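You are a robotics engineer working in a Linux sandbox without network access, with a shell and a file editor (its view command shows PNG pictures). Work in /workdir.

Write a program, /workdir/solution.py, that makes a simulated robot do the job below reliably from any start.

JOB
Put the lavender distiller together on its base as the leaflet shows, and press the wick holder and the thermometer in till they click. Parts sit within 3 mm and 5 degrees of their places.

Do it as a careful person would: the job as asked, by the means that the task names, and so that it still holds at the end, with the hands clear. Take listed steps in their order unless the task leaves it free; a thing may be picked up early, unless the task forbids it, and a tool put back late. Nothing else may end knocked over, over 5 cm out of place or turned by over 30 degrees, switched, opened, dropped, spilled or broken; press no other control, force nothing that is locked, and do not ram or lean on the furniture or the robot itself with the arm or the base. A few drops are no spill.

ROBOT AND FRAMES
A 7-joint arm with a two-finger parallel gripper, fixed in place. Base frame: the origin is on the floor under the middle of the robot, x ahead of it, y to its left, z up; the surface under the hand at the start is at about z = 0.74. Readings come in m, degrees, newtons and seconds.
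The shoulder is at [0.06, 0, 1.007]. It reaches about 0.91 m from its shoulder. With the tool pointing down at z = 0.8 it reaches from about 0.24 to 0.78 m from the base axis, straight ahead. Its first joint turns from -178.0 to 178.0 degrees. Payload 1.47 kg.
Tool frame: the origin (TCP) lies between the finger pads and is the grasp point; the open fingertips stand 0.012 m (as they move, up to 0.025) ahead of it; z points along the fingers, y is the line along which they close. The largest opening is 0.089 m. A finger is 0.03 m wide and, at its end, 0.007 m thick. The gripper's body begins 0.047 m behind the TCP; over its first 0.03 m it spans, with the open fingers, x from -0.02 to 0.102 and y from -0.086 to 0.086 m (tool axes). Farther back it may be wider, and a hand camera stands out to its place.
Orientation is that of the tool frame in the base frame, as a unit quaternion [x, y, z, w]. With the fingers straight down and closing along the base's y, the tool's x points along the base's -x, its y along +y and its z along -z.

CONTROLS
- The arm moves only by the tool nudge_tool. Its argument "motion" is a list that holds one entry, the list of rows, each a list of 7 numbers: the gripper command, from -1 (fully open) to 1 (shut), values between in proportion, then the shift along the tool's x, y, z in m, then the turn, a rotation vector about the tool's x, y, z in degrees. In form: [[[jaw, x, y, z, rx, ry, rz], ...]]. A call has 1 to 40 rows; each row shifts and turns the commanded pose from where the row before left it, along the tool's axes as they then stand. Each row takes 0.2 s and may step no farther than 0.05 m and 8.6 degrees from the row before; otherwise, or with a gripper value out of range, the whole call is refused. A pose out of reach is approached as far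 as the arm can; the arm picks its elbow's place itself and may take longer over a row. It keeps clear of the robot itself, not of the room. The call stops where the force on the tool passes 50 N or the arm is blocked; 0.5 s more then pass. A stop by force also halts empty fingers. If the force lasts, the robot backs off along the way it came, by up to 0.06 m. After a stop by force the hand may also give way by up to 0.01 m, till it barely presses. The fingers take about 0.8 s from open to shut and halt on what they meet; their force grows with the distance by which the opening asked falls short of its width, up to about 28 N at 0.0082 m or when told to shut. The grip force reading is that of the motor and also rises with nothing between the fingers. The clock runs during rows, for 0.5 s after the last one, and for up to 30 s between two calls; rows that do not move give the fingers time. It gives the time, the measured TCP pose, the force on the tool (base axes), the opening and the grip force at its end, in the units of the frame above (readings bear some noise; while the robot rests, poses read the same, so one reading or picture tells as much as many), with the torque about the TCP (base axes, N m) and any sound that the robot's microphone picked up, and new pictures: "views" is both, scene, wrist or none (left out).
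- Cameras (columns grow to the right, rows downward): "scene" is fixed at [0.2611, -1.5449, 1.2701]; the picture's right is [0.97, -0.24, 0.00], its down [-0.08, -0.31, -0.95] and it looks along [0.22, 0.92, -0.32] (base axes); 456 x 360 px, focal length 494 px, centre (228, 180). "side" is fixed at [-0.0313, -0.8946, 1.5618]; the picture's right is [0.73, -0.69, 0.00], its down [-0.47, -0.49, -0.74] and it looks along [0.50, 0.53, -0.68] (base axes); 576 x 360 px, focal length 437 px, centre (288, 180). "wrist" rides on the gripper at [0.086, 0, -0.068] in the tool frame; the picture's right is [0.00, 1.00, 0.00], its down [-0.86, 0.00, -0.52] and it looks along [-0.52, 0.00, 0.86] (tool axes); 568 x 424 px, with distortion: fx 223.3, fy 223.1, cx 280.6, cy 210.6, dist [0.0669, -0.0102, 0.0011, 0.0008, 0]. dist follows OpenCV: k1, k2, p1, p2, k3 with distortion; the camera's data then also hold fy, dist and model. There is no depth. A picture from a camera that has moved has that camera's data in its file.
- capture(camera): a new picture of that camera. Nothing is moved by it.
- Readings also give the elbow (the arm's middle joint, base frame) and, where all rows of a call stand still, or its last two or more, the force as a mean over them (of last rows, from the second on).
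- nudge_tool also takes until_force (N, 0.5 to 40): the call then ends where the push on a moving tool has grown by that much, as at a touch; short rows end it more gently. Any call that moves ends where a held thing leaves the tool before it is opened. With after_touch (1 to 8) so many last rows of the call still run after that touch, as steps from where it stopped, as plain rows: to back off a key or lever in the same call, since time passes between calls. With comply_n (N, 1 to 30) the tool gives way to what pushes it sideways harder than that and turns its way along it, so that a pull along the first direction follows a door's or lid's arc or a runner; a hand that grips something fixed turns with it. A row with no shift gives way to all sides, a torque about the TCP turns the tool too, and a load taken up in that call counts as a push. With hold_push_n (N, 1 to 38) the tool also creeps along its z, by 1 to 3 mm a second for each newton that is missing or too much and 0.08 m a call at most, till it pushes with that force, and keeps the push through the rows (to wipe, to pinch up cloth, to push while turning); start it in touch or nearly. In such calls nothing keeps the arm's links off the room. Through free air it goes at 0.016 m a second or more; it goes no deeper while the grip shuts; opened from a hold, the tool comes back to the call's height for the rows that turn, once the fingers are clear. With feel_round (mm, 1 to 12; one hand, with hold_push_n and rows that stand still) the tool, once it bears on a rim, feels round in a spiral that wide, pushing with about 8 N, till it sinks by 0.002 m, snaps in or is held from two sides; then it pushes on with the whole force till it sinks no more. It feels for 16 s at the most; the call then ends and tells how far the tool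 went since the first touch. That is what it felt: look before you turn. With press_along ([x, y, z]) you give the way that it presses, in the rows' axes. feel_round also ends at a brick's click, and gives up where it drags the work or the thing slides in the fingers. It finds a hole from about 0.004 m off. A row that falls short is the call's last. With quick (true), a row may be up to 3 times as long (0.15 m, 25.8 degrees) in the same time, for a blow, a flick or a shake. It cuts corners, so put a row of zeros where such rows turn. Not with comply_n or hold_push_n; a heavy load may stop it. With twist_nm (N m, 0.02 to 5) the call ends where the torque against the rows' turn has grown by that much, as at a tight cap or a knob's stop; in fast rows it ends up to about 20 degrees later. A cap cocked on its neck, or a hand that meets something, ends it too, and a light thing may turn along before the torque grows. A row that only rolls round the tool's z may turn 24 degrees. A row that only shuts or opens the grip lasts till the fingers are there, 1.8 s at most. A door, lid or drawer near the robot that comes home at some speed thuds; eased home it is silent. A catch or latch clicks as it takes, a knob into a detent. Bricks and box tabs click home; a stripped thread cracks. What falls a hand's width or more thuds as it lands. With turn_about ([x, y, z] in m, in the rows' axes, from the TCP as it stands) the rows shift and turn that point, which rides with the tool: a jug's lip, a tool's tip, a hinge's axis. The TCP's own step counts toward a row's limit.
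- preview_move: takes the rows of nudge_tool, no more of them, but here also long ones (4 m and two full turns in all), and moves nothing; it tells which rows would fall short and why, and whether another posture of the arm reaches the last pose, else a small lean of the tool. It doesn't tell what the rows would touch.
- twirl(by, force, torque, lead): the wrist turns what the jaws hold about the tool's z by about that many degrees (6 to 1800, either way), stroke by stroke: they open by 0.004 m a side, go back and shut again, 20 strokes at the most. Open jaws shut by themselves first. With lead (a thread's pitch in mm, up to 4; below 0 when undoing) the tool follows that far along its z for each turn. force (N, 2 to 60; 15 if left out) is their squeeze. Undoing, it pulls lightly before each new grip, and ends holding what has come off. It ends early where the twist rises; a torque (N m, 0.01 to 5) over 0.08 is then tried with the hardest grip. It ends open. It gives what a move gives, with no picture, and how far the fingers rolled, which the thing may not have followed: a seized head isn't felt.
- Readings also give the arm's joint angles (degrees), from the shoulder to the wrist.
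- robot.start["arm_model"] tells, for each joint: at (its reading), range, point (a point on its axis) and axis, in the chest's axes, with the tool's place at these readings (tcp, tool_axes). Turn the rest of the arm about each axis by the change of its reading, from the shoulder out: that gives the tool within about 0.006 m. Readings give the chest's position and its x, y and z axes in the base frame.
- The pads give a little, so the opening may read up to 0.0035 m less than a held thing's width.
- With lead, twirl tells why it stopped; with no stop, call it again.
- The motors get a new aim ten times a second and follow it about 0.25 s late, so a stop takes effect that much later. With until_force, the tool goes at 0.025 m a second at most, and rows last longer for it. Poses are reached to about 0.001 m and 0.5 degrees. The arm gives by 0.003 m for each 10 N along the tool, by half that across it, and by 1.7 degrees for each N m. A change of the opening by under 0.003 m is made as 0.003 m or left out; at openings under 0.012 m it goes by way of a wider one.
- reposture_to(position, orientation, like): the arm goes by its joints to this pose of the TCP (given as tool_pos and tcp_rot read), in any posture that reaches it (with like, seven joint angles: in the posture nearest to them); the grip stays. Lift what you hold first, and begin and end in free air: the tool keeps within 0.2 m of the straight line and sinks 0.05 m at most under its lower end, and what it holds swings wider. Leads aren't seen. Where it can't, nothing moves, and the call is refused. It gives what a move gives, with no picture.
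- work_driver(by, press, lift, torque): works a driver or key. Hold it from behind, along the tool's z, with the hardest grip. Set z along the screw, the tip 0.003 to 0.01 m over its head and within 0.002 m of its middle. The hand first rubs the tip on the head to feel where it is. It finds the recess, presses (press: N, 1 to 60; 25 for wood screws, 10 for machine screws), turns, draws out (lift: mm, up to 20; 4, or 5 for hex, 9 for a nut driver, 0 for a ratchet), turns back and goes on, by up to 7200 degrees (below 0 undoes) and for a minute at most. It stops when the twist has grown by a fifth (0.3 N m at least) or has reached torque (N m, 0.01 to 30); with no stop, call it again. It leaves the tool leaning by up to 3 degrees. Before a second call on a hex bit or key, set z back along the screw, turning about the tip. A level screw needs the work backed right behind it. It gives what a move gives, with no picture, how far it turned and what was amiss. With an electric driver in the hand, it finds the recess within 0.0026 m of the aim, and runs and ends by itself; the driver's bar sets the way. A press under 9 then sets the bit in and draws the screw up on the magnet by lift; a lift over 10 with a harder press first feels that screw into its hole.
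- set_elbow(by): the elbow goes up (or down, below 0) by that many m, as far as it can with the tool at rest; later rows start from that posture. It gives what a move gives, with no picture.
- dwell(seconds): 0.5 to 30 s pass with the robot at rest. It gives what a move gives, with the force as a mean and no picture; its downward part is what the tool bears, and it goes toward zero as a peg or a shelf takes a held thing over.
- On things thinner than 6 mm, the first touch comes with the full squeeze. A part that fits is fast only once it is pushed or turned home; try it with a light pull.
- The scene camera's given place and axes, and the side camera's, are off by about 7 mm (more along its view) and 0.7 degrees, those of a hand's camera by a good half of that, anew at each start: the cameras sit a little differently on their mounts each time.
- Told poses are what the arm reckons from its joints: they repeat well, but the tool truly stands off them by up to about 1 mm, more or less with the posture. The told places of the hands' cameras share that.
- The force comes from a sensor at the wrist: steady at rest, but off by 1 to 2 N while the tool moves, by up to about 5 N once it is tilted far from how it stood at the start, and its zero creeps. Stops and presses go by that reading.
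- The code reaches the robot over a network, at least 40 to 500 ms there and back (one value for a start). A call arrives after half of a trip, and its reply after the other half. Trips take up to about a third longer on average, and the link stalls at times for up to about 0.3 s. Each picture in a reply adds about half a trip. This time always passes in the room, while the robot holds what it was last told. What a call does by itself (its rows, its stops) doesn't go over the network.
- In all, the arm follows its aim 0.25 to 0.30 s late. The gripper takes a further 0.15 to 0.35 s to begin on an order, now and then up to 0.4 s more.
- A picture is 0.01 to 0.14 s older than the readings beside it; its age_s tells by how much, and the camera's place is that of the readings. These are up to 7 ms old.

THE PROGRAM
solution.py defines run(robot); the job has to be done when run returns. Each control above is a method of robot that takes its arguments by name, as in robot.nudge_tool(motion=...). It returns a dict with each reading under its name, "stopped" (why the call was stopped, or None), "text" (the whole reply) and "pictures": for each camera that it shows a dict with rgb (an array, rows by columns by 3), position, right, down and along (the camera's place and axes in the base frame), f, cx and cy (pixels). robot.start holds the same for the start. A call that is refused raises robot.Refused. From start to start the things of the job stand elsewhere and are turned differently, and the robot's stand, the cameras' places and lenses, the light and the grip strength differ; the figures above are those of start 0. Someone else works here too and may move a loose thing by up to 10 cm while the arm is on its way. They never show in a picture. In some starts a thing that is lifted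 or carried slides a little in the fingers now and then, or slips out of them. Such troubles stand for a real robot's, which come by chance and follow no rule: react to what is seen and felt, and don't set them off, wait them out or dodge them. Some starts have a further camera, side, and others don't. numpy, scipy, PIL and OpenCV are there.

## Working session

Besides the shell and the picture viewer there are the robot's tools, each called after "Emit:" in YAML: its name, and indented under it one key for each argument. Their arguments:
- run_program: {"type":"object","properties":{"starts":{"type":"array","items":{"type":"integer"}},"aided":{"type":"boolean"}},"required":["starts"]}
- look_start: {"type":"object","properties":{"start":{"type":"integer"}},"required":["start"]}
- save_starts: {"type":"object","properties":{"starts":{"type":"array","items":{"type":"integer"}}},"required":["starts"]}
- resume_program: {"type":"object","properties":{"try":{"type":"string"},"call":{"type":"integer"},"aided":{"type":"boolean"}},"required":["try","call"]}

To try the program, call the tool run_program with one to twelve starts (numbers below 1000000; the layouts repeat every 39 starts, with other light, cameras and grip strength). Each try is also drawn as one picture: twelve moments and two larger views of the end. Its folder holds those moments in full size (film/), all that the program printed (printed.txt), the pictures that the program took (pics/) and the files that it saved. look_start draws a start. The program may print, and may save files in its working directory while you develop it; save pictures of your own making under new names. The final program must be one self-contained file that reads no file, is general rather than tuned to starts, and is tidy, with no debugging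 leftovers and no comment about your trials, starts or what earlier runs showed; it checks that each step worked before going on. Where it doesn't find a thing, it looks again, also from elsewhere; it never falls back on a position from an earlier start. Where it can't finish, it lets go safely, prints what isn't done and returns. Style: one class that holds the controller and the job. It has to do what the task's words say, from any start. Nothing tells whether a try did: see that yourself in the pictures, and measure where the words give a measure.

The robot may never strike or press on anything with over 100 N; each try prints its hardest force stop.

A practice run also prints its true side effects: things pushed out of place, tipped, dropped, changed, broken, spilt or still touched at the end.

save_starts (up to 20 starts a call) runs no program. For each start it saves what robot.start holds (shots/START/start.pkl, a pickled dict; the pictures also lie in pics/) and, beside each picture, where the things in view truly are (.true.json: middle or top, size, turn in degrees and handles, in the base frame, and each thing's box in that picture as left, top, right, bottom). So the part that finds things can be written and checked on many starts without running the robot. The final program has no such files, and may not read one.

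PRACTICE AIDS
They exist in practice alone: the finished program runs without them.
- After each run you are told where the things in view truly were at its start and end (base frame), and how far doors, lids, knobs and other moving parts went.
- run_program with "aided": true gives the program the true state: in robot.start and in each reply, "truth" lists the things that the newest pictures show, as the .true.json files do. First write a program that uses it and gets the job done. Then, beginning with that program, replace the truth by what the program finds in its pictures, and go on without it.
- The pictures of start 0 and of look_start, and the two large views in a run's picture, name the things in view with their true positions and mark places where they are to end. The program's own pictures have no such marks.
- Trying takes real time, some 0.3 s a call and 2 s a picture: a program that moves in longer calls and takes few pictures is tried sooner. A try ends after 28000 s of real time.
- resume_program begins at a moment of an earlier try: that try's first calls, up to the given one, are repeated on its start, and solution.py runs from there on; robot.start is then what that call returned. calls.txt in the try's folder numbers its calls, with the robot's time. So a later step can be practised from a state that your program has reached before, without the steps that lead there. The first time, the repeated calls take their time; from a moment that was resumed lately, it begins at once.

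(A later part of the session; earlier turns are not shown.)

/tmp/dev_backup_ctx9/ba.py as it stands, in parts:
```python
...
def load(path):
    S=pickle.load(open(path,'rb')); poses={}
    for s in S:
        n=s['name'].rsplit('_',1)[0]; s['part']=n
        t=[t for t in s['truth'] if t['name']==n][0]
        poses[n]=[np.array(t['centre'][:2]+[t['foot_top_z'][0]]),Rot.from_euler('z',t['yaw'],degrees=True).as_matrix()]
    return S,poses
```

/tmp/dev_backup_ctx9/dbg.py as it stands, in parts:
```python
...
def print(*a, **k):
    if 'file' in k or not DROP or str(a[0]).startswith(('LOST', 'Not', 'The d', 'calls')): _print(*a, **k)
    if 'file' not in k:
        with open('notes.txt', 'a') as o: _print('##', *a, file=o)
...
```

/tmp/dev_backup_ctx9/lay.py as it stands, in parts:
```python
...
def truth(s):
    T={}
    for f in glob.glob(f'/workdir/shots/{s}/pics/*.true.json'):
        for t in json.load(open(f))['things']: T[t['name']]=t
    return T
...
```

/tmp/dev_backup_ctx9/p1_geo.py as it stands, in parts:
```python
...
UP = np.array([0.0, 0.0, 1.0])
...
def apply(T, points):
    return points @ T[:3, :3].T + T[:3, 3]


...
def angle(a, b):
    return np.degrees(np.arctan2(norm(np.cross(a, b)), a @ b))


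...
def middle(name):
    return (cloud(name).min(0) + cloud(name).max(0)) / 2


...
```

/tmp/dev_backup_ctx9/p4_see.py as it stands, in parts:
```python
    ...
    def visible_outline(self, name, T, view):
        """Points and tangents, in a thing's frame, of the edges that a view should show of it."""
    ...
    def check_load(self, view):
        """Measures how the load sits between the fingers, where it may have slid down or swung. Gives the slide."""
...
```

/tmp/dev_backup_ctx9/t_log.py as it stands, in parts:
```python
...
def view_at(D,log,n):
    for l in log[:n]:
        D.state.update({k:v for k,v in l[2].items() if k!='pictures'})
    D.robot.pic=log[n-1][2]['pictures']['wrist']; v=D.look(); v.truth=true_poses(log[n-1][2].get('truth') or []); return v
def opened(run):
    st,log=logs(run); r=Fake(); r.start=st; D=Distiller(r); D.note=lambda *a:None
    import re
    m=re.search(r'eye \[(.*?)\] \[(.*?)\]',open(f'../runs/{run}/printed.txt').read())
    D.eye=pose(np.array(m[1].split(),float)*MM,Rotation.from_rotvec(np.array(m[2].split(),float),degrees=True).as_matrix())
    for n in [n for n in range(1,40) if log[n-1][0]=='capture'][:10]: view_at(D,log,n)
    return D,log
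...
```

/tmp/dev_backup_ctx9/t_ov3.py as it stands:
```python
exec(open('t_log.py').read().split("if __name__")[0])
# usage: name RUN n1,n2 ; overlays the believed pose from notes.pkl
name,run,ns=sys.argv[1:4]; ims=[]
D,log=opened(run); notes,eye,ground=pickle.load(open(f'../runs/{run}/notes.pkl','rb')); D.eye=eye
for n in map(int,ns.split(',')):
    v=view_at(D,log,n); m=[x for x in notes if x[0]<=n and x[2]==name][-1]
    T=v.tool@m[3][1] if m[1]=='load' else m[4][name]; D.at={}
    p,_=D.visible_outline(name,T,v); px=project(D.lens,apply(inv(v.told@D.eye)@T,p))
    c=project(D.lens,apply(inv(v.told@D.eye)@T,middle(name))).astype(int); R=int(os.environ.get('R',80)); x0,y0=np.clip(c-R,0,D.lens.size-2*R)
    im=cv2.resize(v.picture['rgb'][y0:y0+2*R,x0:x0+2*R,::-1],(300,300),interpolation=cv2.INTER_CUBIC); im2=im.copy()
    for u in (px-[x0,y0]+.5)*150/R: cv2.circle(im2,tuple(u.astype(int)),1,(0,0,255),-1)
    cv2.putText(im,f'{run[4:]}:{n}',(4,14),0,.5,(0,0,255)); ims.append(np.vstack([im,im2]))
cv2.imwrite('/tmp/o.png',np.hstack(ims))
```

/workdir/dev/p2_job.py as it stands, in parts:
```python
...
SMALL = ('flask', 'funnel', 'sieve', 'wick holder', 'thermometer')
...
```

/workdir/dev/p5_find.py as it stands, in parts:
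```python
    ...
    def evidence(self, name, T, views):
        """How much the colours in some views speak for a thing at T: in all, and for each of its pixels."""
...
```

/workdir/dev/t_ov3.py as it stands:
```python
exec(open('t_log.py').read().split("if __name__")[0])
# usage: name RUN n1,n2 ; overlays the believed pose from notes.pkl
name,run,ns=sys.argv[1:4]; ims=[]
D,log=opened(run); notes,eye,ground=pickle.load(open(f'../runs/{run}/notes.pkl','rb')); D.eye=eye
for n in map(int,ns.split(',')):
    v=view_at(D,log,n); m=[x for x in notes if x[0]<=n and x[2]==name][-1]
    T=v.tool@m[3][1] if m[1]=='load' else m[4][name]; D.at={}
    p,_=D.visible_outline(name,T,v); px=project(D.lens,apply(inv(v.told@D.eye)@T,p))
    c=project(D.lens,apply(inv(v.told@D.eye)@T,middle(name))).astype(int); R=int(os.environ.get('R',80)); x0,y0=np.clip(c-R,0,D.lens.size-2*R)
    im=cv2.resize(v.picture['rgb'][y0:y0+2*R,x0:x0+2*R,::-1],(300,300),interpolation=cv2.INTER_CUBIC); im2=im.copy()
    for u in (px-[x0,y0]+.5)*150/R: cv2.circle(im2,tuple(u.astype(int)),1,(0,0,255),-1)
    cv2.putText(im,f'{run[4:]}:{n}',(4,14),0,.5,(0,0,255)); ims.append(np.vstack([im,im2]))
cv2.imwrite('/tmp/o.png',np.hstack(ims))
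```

```bash
cd /workdir/dev; sed -n 150,166p p1_geo.py; sed -n 196,215p ../runs/026_start118/notes.txt | cut -c1-200; export OMP_NUM_THREADS=1; R=130 python3 t_ov3.py worm 026_start118 326,330,335,339
```

```text
    'stand': [lathe('iron 35.8,92 47.6,92 47.6,101.9 35.8,101.9 35.8,92'), *legs(42.8, 0, 0, 93)],
    'sieve': [lathe('steel 0,0 23.8,0 23.8,2.3 5.2,2.3 5.2,21 0,21')],
    'bucket': [lathe('copper 0,0 34.5,0 34.5,5 41.6,5 41.6,77.6 39,77.6 39,5.5 5,5.5 5,0'),
               lathe('brass 41.6,15 42.4,17 41.6,19', sharp=0),
               lathe('brass 41.6,68.5 42.4,70.5 41.6,72.5', sharp=0)],
    'column': [lathe('brass 15,0 23.3,0 23.3,8.5 27.6,8.5 27.6,12.3 copper 25.5,12.3 25.5,56 28,56 28,59.8 '
                     'brass 28,71.9 25.1,71.9 25.1,59 copper 20.3,59 20.3,12 15,12')],
    'worm': [lathe('copper 0,0 3.5,0 3.5,18 brass 13.2,18 13.2,21.2 0,21.2'),
             lathe('copper 4.4,74 4.4,98 brass 10.3,98 10.3,115 7.9,115 7.9,101 0,101'),
             tube('copper', 3.2, *[polar(23.9, 134 + 36 * (z - 50), z) for z in np.arange(30, 73, 0.25)])],
    'basket': [lathe('violet 0,0 18.3,0 18.3,36.5 steel 23.6,36.5 23.6,38.4 18.9,38.4 violet 5.2,38.4 '
                     'steel 5.2,55.9 0,55.9')],
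    'lid': [lathe('brass 11.2,0 37.3,0 37.3,5.5 42.9,5.5 42.9,8.8 16,8.8 16,21.7 11.2,21.7 11.2,0')],
    'helmet': [lathe('brass 0,0 23.2,0 23.2,8.7 27.5,8.7 27.5,12.6 copper 26.2,12.6 34.4,21.2 38.2,27 34.9,40.5 '
                     '25.5,46.8 10.4,53 brass 10.4,69.7 8,69.7 8,56 0,56')],
    'swan neck': [tube('copper', 4.8, (-75, 0, 84), (-74.5, 0, 90), (-70, 0, 97.5), (-63, 0, 101), (-34, 0, 101),
                       (-28, 0, 98), (67, 0, 51.5), (73, 0, 46.5), (75, 0, 40), (75, 0, 35)),
380 refine worm moved [-2.8  0.5 -0.6] [-3.8 -0.8  0. ] q 0.65 e 2.8 vs truth [-0.6 -0.6 -0.8]
380 plan worm True cost 0.8 lean 33 [74. 51.  0. 54. 30. 91. 59.]
383 refine worm moved [-0.5 -0.2  0.3] [-29.4  -5.7  -0.1] q 0.70 e 3.0 vs truth [-1.1 -0.9 -0.7]
385 refine worm moved [ 0.7  0.1 -0. ] [4.7 0.8 0.1] q 0.62 e 2.5 vs truth [-0.4 -0.6 -0.6]
387 width worm 20.8 of 20.6
389 load worm moved [-0.  -0.8  0.1] q 0.58 alt [-0.3 -0.7 -0.3] [ 0.3 -0.1  0.4] q 0.56  vs truth [0.3 0.7 0.2] tilt 89.6/90.0
394 load worm moved [-0.4 -0.2 -0.3] q 0.43 alt [-0.1 -0.2 -1.1] [ 0.1 -0.7  0.1] q 0.42  vs truth [-0.7  1.4  0. ] tilt 0.6/1.0
394 swung worm [15.1 14.6  3.6] [ 7.9 -8.5 -0. ] q 0.43 -> 0.62
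394 refine base moved [0. 0. 0.] [0. 0. 0.] q 0.00 e 0.2 vs truth [-1.4 -0.6 -0.9]
394 refine base moved [0. 0. 0.] [0. 0. 0.] q 0.00 e 0.2 vs truth [-1.4 -0.6 -0.9]
## the base is not where it was
## the worm cannot be set down as it is held
398 load worm moved [-0.3 -0.  -0.7] q 0.57 alt [-0.  -0.1 -1.4] [-0.  -0.8  0. ] q 0.57  vs truth [6.7 0.5 6.9] tilt 11.8/22.0
401 sink worm [-0.3  0.1 -4.7] [0.4, -0.3, 0.3] [0.03, 0.07, 0.03]
405 refine worm moved [ 2.6 -2.2  0.1] [ 2.2 11.7 61.4] q 0.19 e -2.0 vs truth [-12.2 -46.1  30. ]
414 found worm 22481 e 3.1 q 0.68 at [248.3 578.9] tilt 89 vs truth [-0.9 -0.1 -1.2] tilt 89
423 found base 48765 e 3.3 q 0.65 at [499.7 479.1] tilt 0 vs truth [-1.2 -0.8 -0.2] tilt 0
432 refine base moved [ 0.2  0.2 -0.3] [ 0.  -0.2 -0.1] q 0.69 e -0.0 vs truth [-1.  -0.6 -0.5]
442 identify worm 0.98 tilt 89 off 90; 0.64 tilt 90 off 89; 0.20 tilt 0 off 89;
442 refine worm moved [ 0.  -0.  -0.1] [0.4 1.5 0. ] q 0.68 e 2.8 vs truth [-1.1 -0.4 -1.8]
```

View /tmp/o.png

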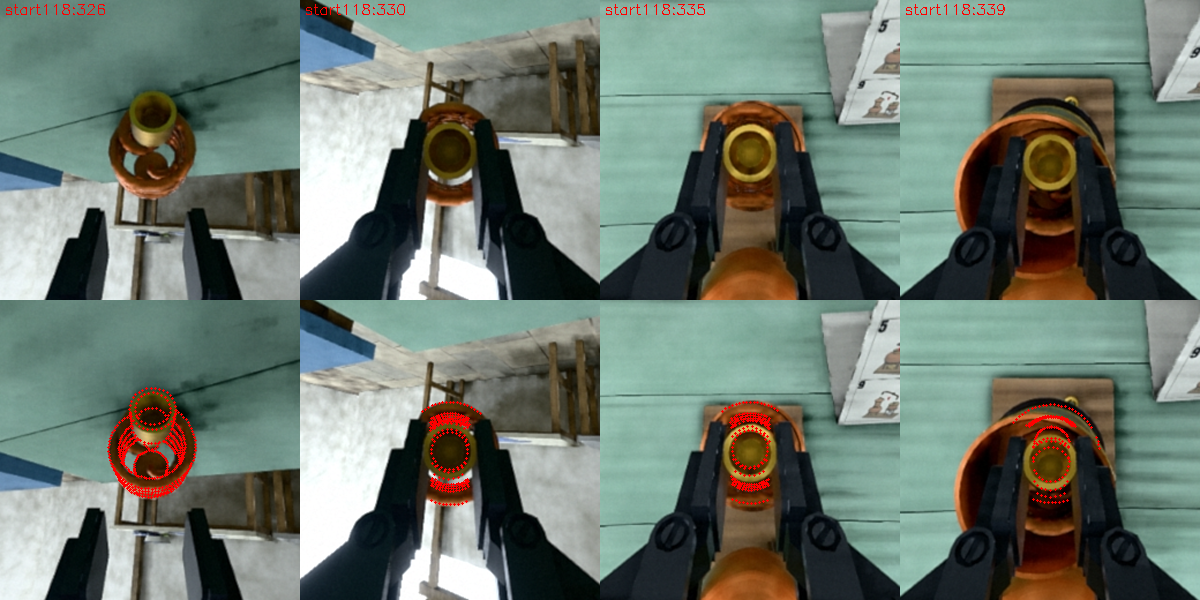

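```bash
cd /workdir/dev; cat > t_sw.py <<'EOF'
exec(open('t_log.py').read().split("if __name__")[0])
import re
for run in sys.argv[1:]:
    try:
        txt=open(f'../runs/{run}/notes.txt').read()
        ns={int(m[1]) for m in re.finditer(r'^(\d+) load .* q (0\.\d+) alt.* q (\S+) ',txt,re.M) if float(m[2])<.52 and float(m[3])<.62}
        if not ns: continue
        D,log=opened(run); notes,eye,ground=pickle.load(open(f'../runs/{run}/notes.pkl','rb')); D.eye=eye; D.ground=ground
    except Exception as e: continue
    for n,what,name,a,at in notes:
        if what!='load' or n not in ns or name in SMALL or len(a)<6: continue
        D.load,D.held,D.grasp,D.at=name,a[0],a[5],dict(at); v=view_at(D,log,n); tr=v.truth.get(name); got=[]
        D.note=lambda w,_,*b: got.append(b) if w=='swung' else None
        try: D.check_load(v)
        except Exception as e: print(run,n,e); continue
        for T,S,q,b in got:
            ang=np.degrees(Rotation.from_matrix(S[:3,:3]@T[:3,:3].T).magnitude())
            if b<q+.05 or tr is None: continue
            err=[norm(apply(X,middle(name))-apply(tr,middle(name)))*1e3 for X in (T,S)]; tl=[angle(X[:3,2],UP) for X in (T,S,tr)]
            e=[D.evidence(name,X,[v]) for X in (T,S)]; N=[len(D.visible_outline(name,X,v)[0]) for X in (T,S)]
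            print('%-13s %4d %-9s swing %2.0f q %.2f>%.2f N %d>%d total %5.0f>%5.0f each %.1f>%.1f err %.1f>%.1f tilt %d>%d/%d'%(run,n,name,ang,q,b,*N,e[0][0],e[1][0],e[0][1],e[1][1],*err,*tl),flush=True)
EOF
export OMP_NUM_THREADS=1; R=$(ls ../runs | grep -E '^0(1[5-9]|2[0-46])'); A=$(echo "$R" | awk 'NR%2'); B=$(echo "$R" | awk 'NR%2==0'); (timeout 560 python3 t_sw.py $A > /tmp/a.txt 2>&1 & timeout 560 python3 t_sw.py $B > /tmp/b.txt 2>&1; wait); cat /tmp/a.txt /tmp/b.txt | sort -k3,3 -s | cut -c1-150 | head -120
```

```text
017_start2     761 basket    swing  0 q 0.46>0.51 N 271>272 total 13888>14801 each 2.6>2.7 err 1.7>2.2 tilt 80>80/82
017_start2     763 basket    swing  1 q 0.46>0.51 N 269>272 total 14018>14652 each 2.6>2.7 err 2.7>2.9 tilt 80>80/82
022_start28    380 basket    swing  8 q 0.47>0.53 N 135>105 total  1968> 1175 each 1.0>0.7 err 1.4>4.0 tilt 0>7/0
024_start41    303 basket    swing 22 q 0.42>0.52 N 180>122 total  4512> 1086 each 1.7>0.6 err 1.7>8.4 tilt 0>22/1
016_start26     44 burner    swing  0 q 0.49>0.55 N 91>91 total  5017> 4973 each 2.7>2.7 err 0.8>1.1 tilt 0>0/0
017_start2      76 burner    swing  0 q 0.49>0.60 N 115>112 total 12661>12765 each 3.2>3.2 err 2.6>2.0 tilt 179>179/179
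026_start129    45 burner    swing 33 q 0.30>0.47 N 167>127 total  6631> 3910 each 2.4>2.0 err 1.2>6.1 tilt 0>33/0
026_start129    49 burner    swing 24 q 0.36>0.46 N 102>152 total  3553> 6847 each 1.8>2.8 err 6.3>4.1 tilt 0>24/33
026_start129    83 burner    swing 33 q 0.35>0.45 N 160>128 total  6672> 4486 each 2.4>2.2 err 0.7>6.7 tilt 0>32/0
018_start10    489 column    swing  4 q 0.23>0.33 N 567>560 total 15885>15235 each 1.3>1.1 err 19.7>19.8 tilt 0>4/0
023_start37    290 column    swing  2 q 0.38>0.52 N 515>519 total 37224>36356 each 2.8>2.7 err 1.1>1.1 tilt 0>2/0
026_start129   360 column    swing  2 q 0.33>0.39 N 520>527 total 39469>37994 each 2.8>2.7 err 2.4>3.4 tilt 0>2/0
017_start2     859 helmet    swing  0 q 0.49>0.56 N 233>236 total 22975>22609 each 2.9>2.9 err 1.9>1.5 tilt 0>0/0
023_start26    533 helmet    swing  2 q 0.24>0.32 N 424>429 total 62044>63693 each 2.8>2.9 err 3.6>3.0 tilt 127>125/129
023_start37    366 helmet    swing  2 q 0.49>0.56 N 224>224 total 24466>23876 each 3.0>2.9 err 2.0>1.1 tilt 0>3/0
024_start51    367 helmet    swing  0 q 0.44>0.52 N 254>251 total 19524>19659 each 2.8>2.7 err 0.6>1.6 tilt 0>0/0
026_start9     383 helmet    swing  0 q 0.51>0.60 N 231>232 total 19665>21082 each 2.8>2.9 err 1.0>2.0 tilt 0>0/0
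020_start18    360 helmet    swing  1 q 0.42>0.50 N 233>238 total 18619>18846 each 2.8>2.8 err 2.0>1.0 tilt 0>0/0
020_start18    363 helmet    swing  0 q 0.33>0.44 N 240>235 total 19126>19981 each 2.9>2.9 err 1.8>3.1 tilt 1>0/0
023_start36    395 helmet    swing  1 q 0.47>0.57 N 234>236 total 20607>21092 each 2.9>3.0 err 1.0>1.2 tilt 0>0/1
024_start60    403 helmet    swing  1 q 0.45>0.54 N 247>249 total 21451>21693 each 2.9>2.9 err 1.6>0.5 tilt 0>0/0
026_start13    393 helmet    swing  3 q 0.45>0.53 N 236>234 total 27536>27714 each 3.1>3.0 err 1.3>2.1 tilt 0>3/0
026_start129   415 lid       swing  0 q 0.30>0.50 N 289>284 total 29044>31613 each 2.9>3.1 err 1.8>2.3 tilt 0>0/0
018_start3     190 pot       swing  0 q 0.32>0.59 N 498>497 total 56686>56653 each 2.6>2.6 err 1.4>1.7 tilt 0>0/0
024_start60    200 pot       swing  2 q 0.46>0.66 N 483>476 total 57963>60350 each 2.8>2.7 err 2.5>1.3 tilt 1>0/0
024_start60    202 pot       swing  0 q 0.36>0.64 N 482>478 total 60233>60598 each 2.7>2.7 err 2.1>1.6 tilt 0>0/0
018_start6     279 stand     swing 28 q 0.43>0.53 N 84>9 total  3531> 3152 each 1.9>2.2 err 17.3>39.3 tilt 0>27/19
019_start13    316 stand     swing 13 q 0.27>0.68 N 490>298 total  9381>-1138 each 1.4>-0.2 err 10.8>24.1 tilt 174>164/172
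019_start13    322 stand     swing 22 q 0.08>0.32 N 567>474 total -6974> -909 each -1.3>-0.1 err 26.1>11.8 tilt 77>98/87
023_start33    205 stand     swing 40 q 0.09>0.18 N 512>384 total -12737> 5306 each -0.8>0.4 err 22.5>38.1 tilt 0>40/18
023_start33    205 stand     swing 17 q 0.09>0.80 N 512>517 total -12737>32809 each -0.8>2.7 err 22.5>1.9 tilt 0>17/18
023_start33    207 stand     swing 34 q 0.12>0.22 N 503>364 total -8819>  459 each -0.5>0.0 err 21.9>34.8 tilt 0>34/17
023_start33    207 stand     swing 37 q 0.22>0.80 N 364>512 total   459>38505 each 0.0>3.1 err 34.8>2.0 tilt 34>17/17
023_start33    211 stand     swing 33 q 0.10>0.21 N 362>467 total  2488> 6532 each 0.2>0.4 err 35.0>16.1 tilt 0>33/42
023_start33    226 stand     swing 17 q 0.22>0.81 N 477>526 total  9020>37925 each 0.5>2.5 err 12.0>2.1 tilt 0>17/18
017_start2     908 swan neck swing  2 q 0.13>0.40 N 87>86 total  9502>10388 each 2.3>2.6 err 7.7>8.1 tilt 1>2/6
022_start28    683 swan neck swing 29 q 0.49>0.57 N 94>58 total 14513> 9394 each 2.5>1.6 err 7.0>15.6 tilt 2>29/3
026_start129   473 swan neck swing 42 q 0.37>0.51 N 143>109 total 12680> 9441 each 2.6>3.0 err 9.5>23.8 tilt 0>42/5
020_start1      47 worm      swing  0 q 0.52>0.65 N 484>486 total 46469>47131 each 3.2>3.2 err 1.1>0.5 tilt 89>89/89
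020_start1      50 worm      swing  0 q 0.50>0.58 N 492>489 total 44989>45640 each 3.1>3.1 err 0.5>0.7 tilt 90>90/89
022_start40     50 worm      swing  2 q 0.34>0.48 N 496>488 total 43806>48000 each 2.8>3.0 err 1.4>0.9 tilt 89>87/89
024_start42    300 worm      swing  1 q 0.50>0.56 N 388>383 total 16247>15349 each 2.9>2.8 err 1.4>2.2 tilt 0>2/0
026_start129   376 worm      swing  0 q 0.51>0.58 N 223>225 total  8049> 8345 each 2.4>2.4 err 2.8>3.3 tilt 0>0/1
026_start129   380 worm      swing  9 q 0.32>0.41 N 225>188 total  8366> 6208 each 2.5>2.4 err 3.1>7.5 tilt 0>8/1
015_start22    379 worm      swing 16 q 0.27>0.76 N 220>225 total  3410> 5381 each 1.3>2.0 err 10.7>1.6 tilt 89>73/73
015_start22    384 worm      swing 16 q 0.27>0.58 N 206>220 total  6198> 5893 each 2.4>2.3 err 14.6>2.0 tilt 0>16/19
015_start22    387 worm      swing 16 q 0.24>0.55 N 206>225 total  6687> 6266 each 2.6>2.4 err 13.8>2.8 tilt 0>16/19
015_start22    402 worm      swing 11 q 0.41>0.56 N 206>203 total  6921> 5145 each 2.7>2.2 err 7.7>7.5 tilt 0>11/9
015_start22    432 worm      swing 13 q 0.40>0.55 N 212>226 total  7499> 6268 each 2.9>2.5 err 5.3>5.6 tilt 0>13/6
016_start61     53 worm      swing  1 q 0.44>0.57 N 512>510 total 42931>45535 each 3.0>3.1 err 0.8>0.8 tilt 89>90/89
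016_start61    323 worm      swing  2 q 0.46>0.52 N 189>179 total  5690> 5964 each 2.7>2.8 err 3.4>1.7 tilt 0>1/1
018_start3     553 worm      swing  0 q 0.48>0.57 N 378>378 total 16710>16838 each 2.8>2.7 err 1.4>1.4 tilt 0>0/0
026_start118   335 worm      swing 11 q 0.43>0.59 N 213>245 total  8032> 3779 each 3.1>1.4 err 1.2>9.3 tilt 0>10/0
026_start118   339 worm      swing 23 q 0.49>0.56 N 240>113 total  6128> 6664 each 2.3>2.5 err 15.4>2.8 tilt 0>22/19
026_start118   354 worm      swing 23 q 0.46>0.56 N 246>116 total  6083> 6434 each 2.2>2.5 err 15.9>2.4 tilt 0>22/19
026_start118   369 worm      swing 23 q 0.50>0.64 N 243>137 total  5790> 6596 each 2.2>2.4 err 15.6>2.0 tilt 0>23/21
026_start118   394 worm      swing 12 q 0.43>0.62 N 190>203 total  7634> 4510 each 2.9>1.8 err 1.6>9.3 tilt 0>11/1
```

```bash
cd /workdir/dev; grep -h -E " (load|sink) flask" ../runs/026_*/notes.txt | cut -c1-150 | head -50; grep -h -E "sink swan|placed swan" ../runs/02[2346]_*/notes.txt | cut -c1-150 | awk '{print}' | head -120
```

```text
90 load flask moved [ 0.3  0.5 -0.3] q 0.60 alt [ 0.4  0.5 -0.2] [-0.4  0.1 -0. ] q 0.63  vs truth [ 0.6  0.4 -0.3] tilt 0.7/0.0
93 load flask moved [-0.6  0.1 -0.1] q 0.81 alt [-0.7  0.1  0.1] [-0.  -0.7  0. ] q 0.82  vs truth [ 0.3 -0.5 -0.7] tilt 0.3/1.0
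95 sink flask [ 0.6 -0.6  1. ] [-0.4, -0.3, 0.4] [0.04, -0.06, 0.01]
64 load flask moved [ 0.  -0.1  0.1] q 0.59 alt [-0.  -0.1  0.3] [ 0.  -0.1 -0. ] q 0.59  vs truth [-0.2  0.2 -1. ] tilt 0.4/0.0
67 load flask moved [-0.1 -0.4 -0.2] q 0.70 alt [-0.1 -0.4 -0.6] [ 0.3 -0.4 -0. ] q 0.72  vs truth [0.8 0.8 0.1] tilt 0.2/1.0
69 sink flask [0.4 0.1 0.3] [0.0, -0.3, 0.4] [0.06, 0.03, 0.01]
84 load flask moved [-0.   0.2 -0.1] q 0.66 alt [-0.   0.2 -0.6] [-0.1 -0.5  0. ] q 0.67  vs truth [-1.1  0.5 -0.9] tilt 0.6/0.0
87 load flask moved [ 0.2 -0.1 -0.4] q 0.68 alt [ 0.3 -0.2 -1.1] [ 0.1 -0.3  0. ] q 0.70  vs truth [-1.   0.8 -1.1] tilt 0.1/1.0
89 sink flask [-0.2  0.5  1. ] [-0.1, -0.2, 0.6] [0.05, -0.05, 0.0]
101 load flask moved [-0.2 -0.4  0.1] q 0.51 alt [ 0.2 -0.4 -0.5] [ 0.2 -0.   0.1] q 0.52  vs truth [ 0.5 -3.8  0.8] tilt 0.3/2.0
103 load flask moved [ 0.7 -0.1 -0.2] q 0.47 alt [ 2.2 -0.5 -2.1] [0.3 0.3 0.1] q 0.66 SLID vs truth [ 0.6 -3.1  0.1] tilt 0.1/2.0
105 sink flask [0.  0.1 3.3] [0.0, 0.1, 0.0] [0.11, -0.1, 0.01]
107 load flask moved [ 0.5  0.1 -0.1] q 0.68 alt [ 1.8  0.1 -1.9] [-0.1  0.4 -0. ] q 0.73  vs truth [ 3.  -3.7 -2. ] tilt 0.3/2.0
108 sink flask [0.4 0.3 3.6] [-0.4, -0.2, -0.2] [0.09, -0.11, 0.0]
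110 sink flask [-0.5  0.3  3.6] [-0.3, 0.0, 0.0] [0.08, -0.06, 0.01]
112 sink flask [0.4 0.5 3.6] [-0.5, -0.3, 0.1] [0.09, -0.11, 0.0]
114 sink flask [0.3 0.5 3.5] [-0.3, -0.4, 0.1] [0.13, -0.1, 0.02]
116 sink flask [0.4 0.1 3.5] [0.0, -0.1, 0.6] [0.07, -0.08, 0.01]
118 sink flask [0.1 0.2 3.2] [-0.3, -0.4, 0.0] [0.09, -0.09, 0.0]
120 sink flask [-0.4  0.2  3.3] [-0.5, -0.2, 0.1] [0.11, -0.06, 0.02]
122 load flask moved [ 0.7 -0.3 -0.3] q 0.70 alt [ 1.9 -0.2 -1.7] [ 0.   0.5 -0. ] q 0.76  vs truth [ 3.2 -3.7 -1.9] tilt 0.1/0.0
123 sink flask [-0.5 -0.3  4.1] [-0.8, -0.1, -0.3] [0.06, -0.09, 0.0]
125 sink flask [ 0.1 -0.4  4. ] [-0.4, -1.0, -0.2] [0.12, -0.07, 0.03]
127 sink flask [ 0.8 -0.7  3.9] [0.3, -1.3, 0.0] [0.04, -0.13, 0.01]
129 sink flask [ 0.3 -0.3  7.2] [1.6, -1.6, -0.5] [-0.03, -0.17, -0.03]
131 sink flask [0.9 0.2 3.7] [0.8, 0.0, 0.9] [0.1, -0.08, 0.02]
133 sink flask [1.1 0.6 3.9] [0.2, 0.2, -0.1] [0.07, -0.11, 0.0]
135 sink flask [-0.2  0.5  3.9] [-0.5, 0.8, 0.4] [0.06, -0.03, 0.02]
137 load flask moved [ 1.  -0.6  0.1] q 0.55 alt [ 2.  -0.7 -0.9] [0.5 1.4 0.1] q 0.81 SLID vs truth [ 3.3 -4.1 -2.2] tilt 1.0/2.0
138 sink flask [-0.4  1.3  5.6] [-0.7, 2.3, -0.2] [0.17, 0.03, 0.06]
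140 sink flask [0.2 0.7 6.1] [-1.0, 0.8, 0.2] [0.11, 0.03, 0.03]
142 sink flask [ 0.4 -0.2  6.6] [-0.6, -0.4, 0.1] [0.06, -0.06, 0.01]
144 sink flask [ 0.1 -1.1  6.5] [0.5, -0.5, -0.1] [0.04, -0.1, 0.01]
146 sink flask [ 0.4 -0.8  9.6] [1.1, -1.4, -0.3] [0.03, -0.11, -0.01]
148 sink flask [-1.5  1.3 11.9] [-0.4, 0.0, 0.3] [0.12, -0.01, 0.03]
150 sink flask [ 1.4 -1.1 10.9] [-0.1, -0.2, 0.4] [0.06, -0.03, 0.01]
152 load flask moved [-0.9 -0.5 -0.3] q 0.60 alt [-0.8 -0.5 -0.8] [ 0.4 -0.7  0.1] q 0.72  vs truth [ 4.2 -4.1 -3.7] tilt 0.7/4.0
153 sink flask [ 0.2 -0.2 11.7] [-0.1, -0.6, 0.3] [0.07, -0.01, 0.03]
155 sink flask [ 0.3  0.5 11.5] [-0.2, -0.1, 0.3] [0.03, -0.05, 0.01]
157 sink flask [ 0.1  0.  11.7] [0.1, -0.1, 0.2] [0.07, -0.06, 0.03]
159 sink flask [ 0.8  0.2 11.9] [-0.1, -0.5, 0.4] [0.06, -0.06, 0.03]
161 sink flask [ 0.2  0.  12.4] [-0.1, -0.2, 0.1] [0.06, -0.04, 0.03]
163 sink flask [ 0.5  0.  12.6] [0.0, -0.5, 0.3] [0.07, -0.01, 0.05]
165 sink flask [ 0.6 -0.6 12.5] [0.1, -0.6, 0.2] [0.09, 0.0, 0.05]
168 load flask moved [-0.4  0.2  0.1] q 0.29 alt [-1.9  0.1  1.8] [-0.1 -0.5 -0. ] q 0.30  vs truth [ 4.9 -3.8 -3.8] tilt 0.3/3.0
170 sink flask [0.5 0.7 6. ] [0.3, -0.6, 0.6] [0.04, -0.01, 0.06]
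184 load flask moved [-0.4 -0.3 -0.2] q 0.24 alt [-2.1 -0.6  1.7] [ 0.3 -0.7  0.2] q 0.36 SLID vs truth [ 1.3 -3.5 -0.2] tilt 0.3/0.0
186 load flask moved [ 0.6 -0.2  0.1] q 0.55 alt [ 0.  -0.3  1.2] [0.2 0.2 0.1] q 0.64  vs truth [ 1.6 -4.8 -1.1] tilt 0.1/0.0
188 sink flask [ 0.  -0.2  1.8] [0.4, -0.3, 0.6] [0.04, -0.04, 0.03]
68 load flask moved [0.5 0.4 0.2] q 0.71 alt [0.5 0.4 0.6] [-0.2  0.2  0. ] q 0.72  vs truth [0.6 0.6 0.6] tilt 0.4/0.0
410 sink swan neck [ 0.3 -0.5  0.2] [0.5, 0.5, 0.9] [0.0, -0.03, 0.03]
414 placed swan neck free [0.7 0.3 0.7] tilt 0.9 q 0.77 true [  1.1   0.3 201.2] tilt 0.0 seen [  1.7   0.1 200.2]
399 sink swan neck [-0.   0.1  0.4] [-0.4, 0.4, 0.6] [-0.03, -0.04, 0.01]
403 placed swan neck free [0.2 0.3 1.4] tilt 1.8 q 0.72 true [  0.6  -0.9 200.7] tilt 0.0 seen [  1.8  -0.6 200.2]
385 sink swan neck [0.6 0.4 0.8] [-0.4, 0.3, -0.1] [-0.09, -0.01, -0.02]
389 placed swan neck free [ 1.6 -0.4  1.6] tilt 1.3 q 0.76 true [ -0.    1.9 200.3] tilt 0.0 seen [ -0.4   2.7 200.2]
648 sink swan neck [ 0.7 -0.9  9. ] [0.1, -0.2, -0.3] [-0.06, 0.01, 0.03]
692 sink swan neck [ 1.1 -0.2  9. ] [-0.1, 0.0, -0.1] [-0.09, 0.04, -0.01]
736 sink swan neck [ 0.9 -1.2 15.4] [0.3, 0.1, 0.2] [-0.19, 0.05, 0.04]
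352 sink swan neck [0.5 0.3 0.1] [0.8, -0.1, 0.6] [0.05, 0.16, 0.01]
356 placed swan neck free [2.7 0.2 1.2] tilt 1.6 q 0.64 true [ -1.8   0.5 200.5] tilt 0.0 seen [ -1.5  -0.1 200.2]
354 sink swan neck [ 0.5 -0.1  1.6] [-0.1, -0.3, 0.6] [0.05, 0.06, 0.0]
358 placed swan neck free [-0.2 -0.5  1.3] tilt 1.0 q 0.87 true [  1.3  -0.  201.4] tilt 0.0 seen [  1.8  -0.7 200.2]
481 sink swan neck [ 0.2 -0.  -0.9] [0.2, 0.0, 1.5] [0.14, -0.03, -0.08]
485 placed swan neck free [-0.1  1.9 -0.8] tilt 1.5 q 0.74 true [  0.5  -2.3 200.2] tilt 0.0 seen [ -1.9  -1.8 200.2]
511 sink swan neck [ 0.3 -0.1 -1.2] [0.2, -0.7, 0.8] [-0.14, 0.09, 0.0]
515 placed swan neck free [ 0.6 -2.5  2.3] tilt 1.6 q 0.68 true [  0.4   0.3 200.3] tilt 0.0 seen [  0.5   1.4 200.2]
417 sink swan neck [0.5 0.8 4.8] [1.0, 0.5, -0.3] [0.09, -0.1, -0.01]
420 sink swan neck [0.  0.3 2.8] [0.1, 0.5, 0.2] [0.13, -0.17, -0.05]
424 placed swan neck free [ 0.5 -0.6  0.5] tilt 1.2 q 0.79 true [  1.2  -0.9 201. ] tilt 0.0 seen [  1.8  -1.2 200.2]
391 sink swan neck [ 0.4  0.2 -0.1] [-0.5, -0.3, 1.3] [0.08, 0.01, 0.01]
395 placed swan neck free [ 0.5 -0.1  1.3] tilt 0.7 q 0.78 true [ -0.1   1.3 199.3] tilt 0.0 seen [  1.4   0.7 200.2]
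363 sink swan neck [ 0.1 -0.5  1. ] [-1.0, -0.3, 0.6] [0.01, -0.15, 0.03]
367 placed swan neck free [ 0.1 -1.1  0.2] tilt 1.0 q 0.73 true [  0.5   1.2 201.5] tilt 0.0 seen [  1.6   0.5 200.2]
391 sink swan neck [-0.2 -0.4 -0.3] [-0.3, -0.5, -0.1] [0.1, 0.05, 0.03]
395 placed swan neck free [-0.3 -0.4 -0.4] tilt 1.4 q 0.77 true [  0.7  -2.3 200.2] tilt 0.0 seen [  0.8  -0.7 200.2]
397 sink swan neck [-0.6  0.2  0.7] [0.2, 0.4, 1.4] [-0.19, 0.06, 0.0]
401 placed swan neck free [-0.8  0.1 -0.4] tilt 0.5 q 0.80 true [ -0.7   1.2 201.4] tilt 0.0 seen [  0.3   0.9 200.2]
392 sink swan neck [1.1 0.6 1.8] [0.2, -0.3, 1.7] [-0.1, -0.1, -0.05]
396 placed swan neck free [0.8 0.9 1.6] tilt 0.9 q 0.80 true [  0.7  -0.  200.7] tilt 0.0 seen [  1.6  -1.8 200.2]
429 sink swan neck [-0.4 -0.3 13.9] [0.3, 0.7, 0.2] [-0.17, 0.06, 0.02]
432 sink swan neck [-0.1 -0.2 16.9] [0.0, 0.5, 0.0] [-0.17, 0.05, 0.01]
434 sink swan neck [-0.  -0.3 16.7] [0.3, 0.8, 0.3] [-0.17, 0.11, 0.0]
436 sink swan neck [-0.   0.4 16.6] [-0.3, 0.5, 0.1] [-0.15, 0.08, 0.01]
438 sink swan neck [-0.5 -0.6 16.1] [-0.2, 0.8, -1.0] [-0.14, 0.01, 0.01]
440 sink swan neck [-0.1 -0.3 16.6] [0.0, 1.0, -0.1] [-0.19, 0.01, 0.0]
442 sink swan neck [ 0.6 -0.8 16.6] [0.1, 0.9, 0.1] [-0.16, 0.03, 0.01]
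444 sink swan neck [ 0.1 -0.6 16.5] [-0.1, 0.7, 0.2] [-0.2, 0.06, 0.0]
447 sink swan neck [-0.7 -0.4 -1.3] [-1.4, 0.5, -0.2] [-0.03, 0.03, 0.03]
451 placed swan neck free [ 2.   0.3 -1.2] tilt 3.0 q 0.61 true [ -1.    0.  200.1] tilt 1.0 seen [ -3.4   1.  200.2]
387 sink swan neck [-0.  -0.1  2.1] [-0.8, -0.6, 0.3] [-0.08, -0.04, 0.0]
391 placed swan neck free [-0.1 -0.2  1.4] tilt 0.4 q 0.80 true [  0.1  -0.2 200.2] tilt 0.0 seen [  2.    1.  200.2]
387 sink swan neck [ 0.8 -0.2  0.8] [-0.9, 0.0, 1.3] [0.05, -0.1, -0.04]
391 placed swan neck free [0.6 0.8 0. ] tilt 0.2 q 0.81 true [ -1.4   0.7 200.5] tilt 0.0 seen [ -1.5   1.1 200.2]
431 sink swan neck [0.4 0.1 0.3] [0.7, 0.2, -0.2] [0.0, 0.08, 0.01]
435 placed swan neck free [0.4 0.8 1.6] tilt 0.8 q 0.83 true [  0.4  -0.1 200.2] tilt 0.0 seen [  1.2   0.4 200.2]
396 sink swan neck [0.3 0.6 3.3] [-0.7, 0.3, 0.5] [-0.17, -0.04, -0.01]
400 placed swan neck free [ 0.3 -0.2  1.3] tilt 0.3 q 0.81 true [ -0.9   2.4 200.6] tilt 0.0 seen [  0.7   1.9 200.2]
492 sink swan neck [0.1 0.  1.8] [-0.3, 0.3, 1.1] [-0.04, 0.03, -0.03]
496 placed swan neck free [0.1 0.  1. ] tilt 1.0 q 0.80 true [  0.9   1.3 200.9] tilt 0.0 seen [  0.8   0.5 200.2]
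390 sink swan neck [0.6 0.4 0.6] [-1.7, 0.4, 0.9] [0.1, -0.1, 0.0]
394 placed swan neck free [ 2.  -0.9  0.9] tilt 0.7 q 0.69 true [ -1.6   0.1 200.6] tilt 0.0 seen [ -0.6  -0.6 200.2]
387 sink swan neck [-0.7  0.5 -0.2] [-0.1, -0.5, 0.2] [0.1, 0.02, 0.03]
391 placed swan neck free [-1.  -0.3 -0.8] tilt 1.2 q 0.69 true [ -0.8  -0.  200.3] tilt 0.0 seen [ -0.2   0.  200.2]
578 sink swan neck [-0.1  0.1  8.5] [0.4, -0.7, 0.3] [0.08, 0.06, 0.03]
581 sink swan neck [0.7 0.2 1. ] [1.0, 0.0, 1.2] [0.14, 0.01, 0.0]
585 placed swan neck free [1.  1.2 1.6] tilt 1.3 q 0.68 true [  1.5   0.6 200.7] tilt 0.0 seen [  1.2  -0.3 200.2]
459 sink swan neck [-0.4  1.2  6.6] [1.5, 0.4, 1.2] [0.14, 0.09, -0.03]
520 sink swan neck [-0.4 -0.8  4. ] [0.2, -0.8, 2.4] [-0.02, 0.09, 0.02]
523 sink swan neck [-0.2 -0.2  3.8] [0.5, -1.2, 1.4] [-0.02, 0.04, 0.02]
525 sink swan neck [-0.8 -0.3  4.2] [0.4, -1.0, 0.8] [0.0, 0.06, 0.02]
527 sink swan neck [-0.3 -0.5  3.4] [0.4, -1.3, 1.3] [-0.04, 0.03, 0.04]
531 placed swan neck free [-0.4  0.7  0.7] tilt 2.3 q 0.33 true [ -3.   -0.7 207.3] tilt 5.0 seen [  1.4   1.3 200.2]
415 sink swan neck [ 0.   0.  15.3] [-0.2, -0.4, 0.0] [0.09, -0.06, 0.01]
418 sink swan neck [ 0.2  0.4 18.9] [0.4, -1.1, 1.3] [0.24, 0.02, 0.01]
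420 sink swan neck [ 0.2 -0.8 18.7] [-0.2, -0.9, 0.7] [0.15, -0.02, 0.03]
422 sink swan neck [ 0.7 -0.1 18.6] [-0.2, -0.8, 0.5] [0.14, -0.02, 0.03]
424 sink swan neck [ 1.  -0.3 18.8] [0.1, -1.0, 0.9] [0.23, -0.07, 0.01]
426 sink swan neck [ 0.4 -0.2 18.5] [-0.2, -0.5, 0.8] [0.12, -0.01, 0.03]
428 sink swan neck [ 1.1  0.1 18.5] [-0.1, -0.8, 1.0] [0.12, -0.03, 0.01]
430 sink swan neck [ 1.1 -0.5 18.9] [0.1, -0.5, 0.8] [0.12, 0.03, 0.03]
433 sink swan neck [ 0.5  0.1 19.5] [-0.1, -0.4, 1.1] [0.21, -0.05, 0.03]
435 sink swan neck [ 0.8  0.  19.4] [0.0, -0.6, 1.5] [0.18, -0.02, 0.02]
437 sink swan neck [ 0.8  0.2 19.4] [0.0, -0.5, 1.3] [0.18, -0.05, 0.02]
439 sink swan neck [ 1.1  0.1 19.6] [-0.2, -0.7, 1.2] [0.22, -0.06, 0.03]
441 sink swan neck [ 0.5  0.3 19.7] [-0.1, -0.6, 1.6] [0.23, -0.07, 0.02]
443 sink swan neck [ 0.5  0.  19.5] [-0.2, -0.6, 1.4] [0.2, -0.1, 0.02]
445 sink swan neck [ 0.4  0.4 19.4] [0.0, -0.8, 0.8] [0.2, 0.0, 0.03]
448 sink swan neck [0.7 0.9 1.6] [-0.1, -0.2, 0.9] [0.0, 0.03, 0.02]
452 placed swan neck free [ 1.3 -0.8  0.4] tilt 0.4 q 0.81 true [  0.4  -1.9 200.5] tilt 0.0 seen [ -1.1  -3.  200.2]
398 sink swan neck [ 0.3 -0.2  2.2] [1.3, -0.3, 0.8] [0.05, 0.21, 0.04]
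402 placed swan neck free [ 0.2 -0.3  1.7] tilt 0.4 q 0.86 true [ -0.1  -0.1 201. ] tilt 0.0 seen [  0.6  -0.3 200.2]
380 sink swan neck [0.3 0.4 1. ] [-1.2, 1.1, 0.4] [-0.14, -0.19, 0.02]
384 placed swan neck free [ 0.6 -0.   1.7] tilt 0.0 q 0.78 true [ -0.2  -0.1 200.2] tilt 0.0 seen [  0.8   1.1 200.2]
364 sink swan neck [-0.3 -0.  -0.1] [0.3, -0.1, 1.0] [-0.04, -0.12, 0.04]
368 placed swan neck free [-0.4 -0.6  1.7] tilt 0.6 q 0.83 true [  0.5   0.  199.8] tilt 0.0 seen [  0.    0.3 200.2]
427 sink swan neck [-0.2 -0.   0.9] [0.6, 0.2, 0.8] [-0.06, -0.08, 0.03]
431 placed swan neck free [ 0.4 -0.9  2.3] tilt 0.6 q 0.81 true [ -0.6   0.2 200.3] tilt 0.0 seen [  0.9   0.2 200.2]
407 sink swan neck [-0.4  0.6 -0.7] [0.6, 0.9, 0.3] [-0.06, 0.04, 0.0]
411 placed swan neck free [ 1.9 -0.3 -0.2] tilt 2.7 q 0.73 true [ -0.2   0.  199.6] tilt 0.0 seen [  0.1   1.5 200.2]
```

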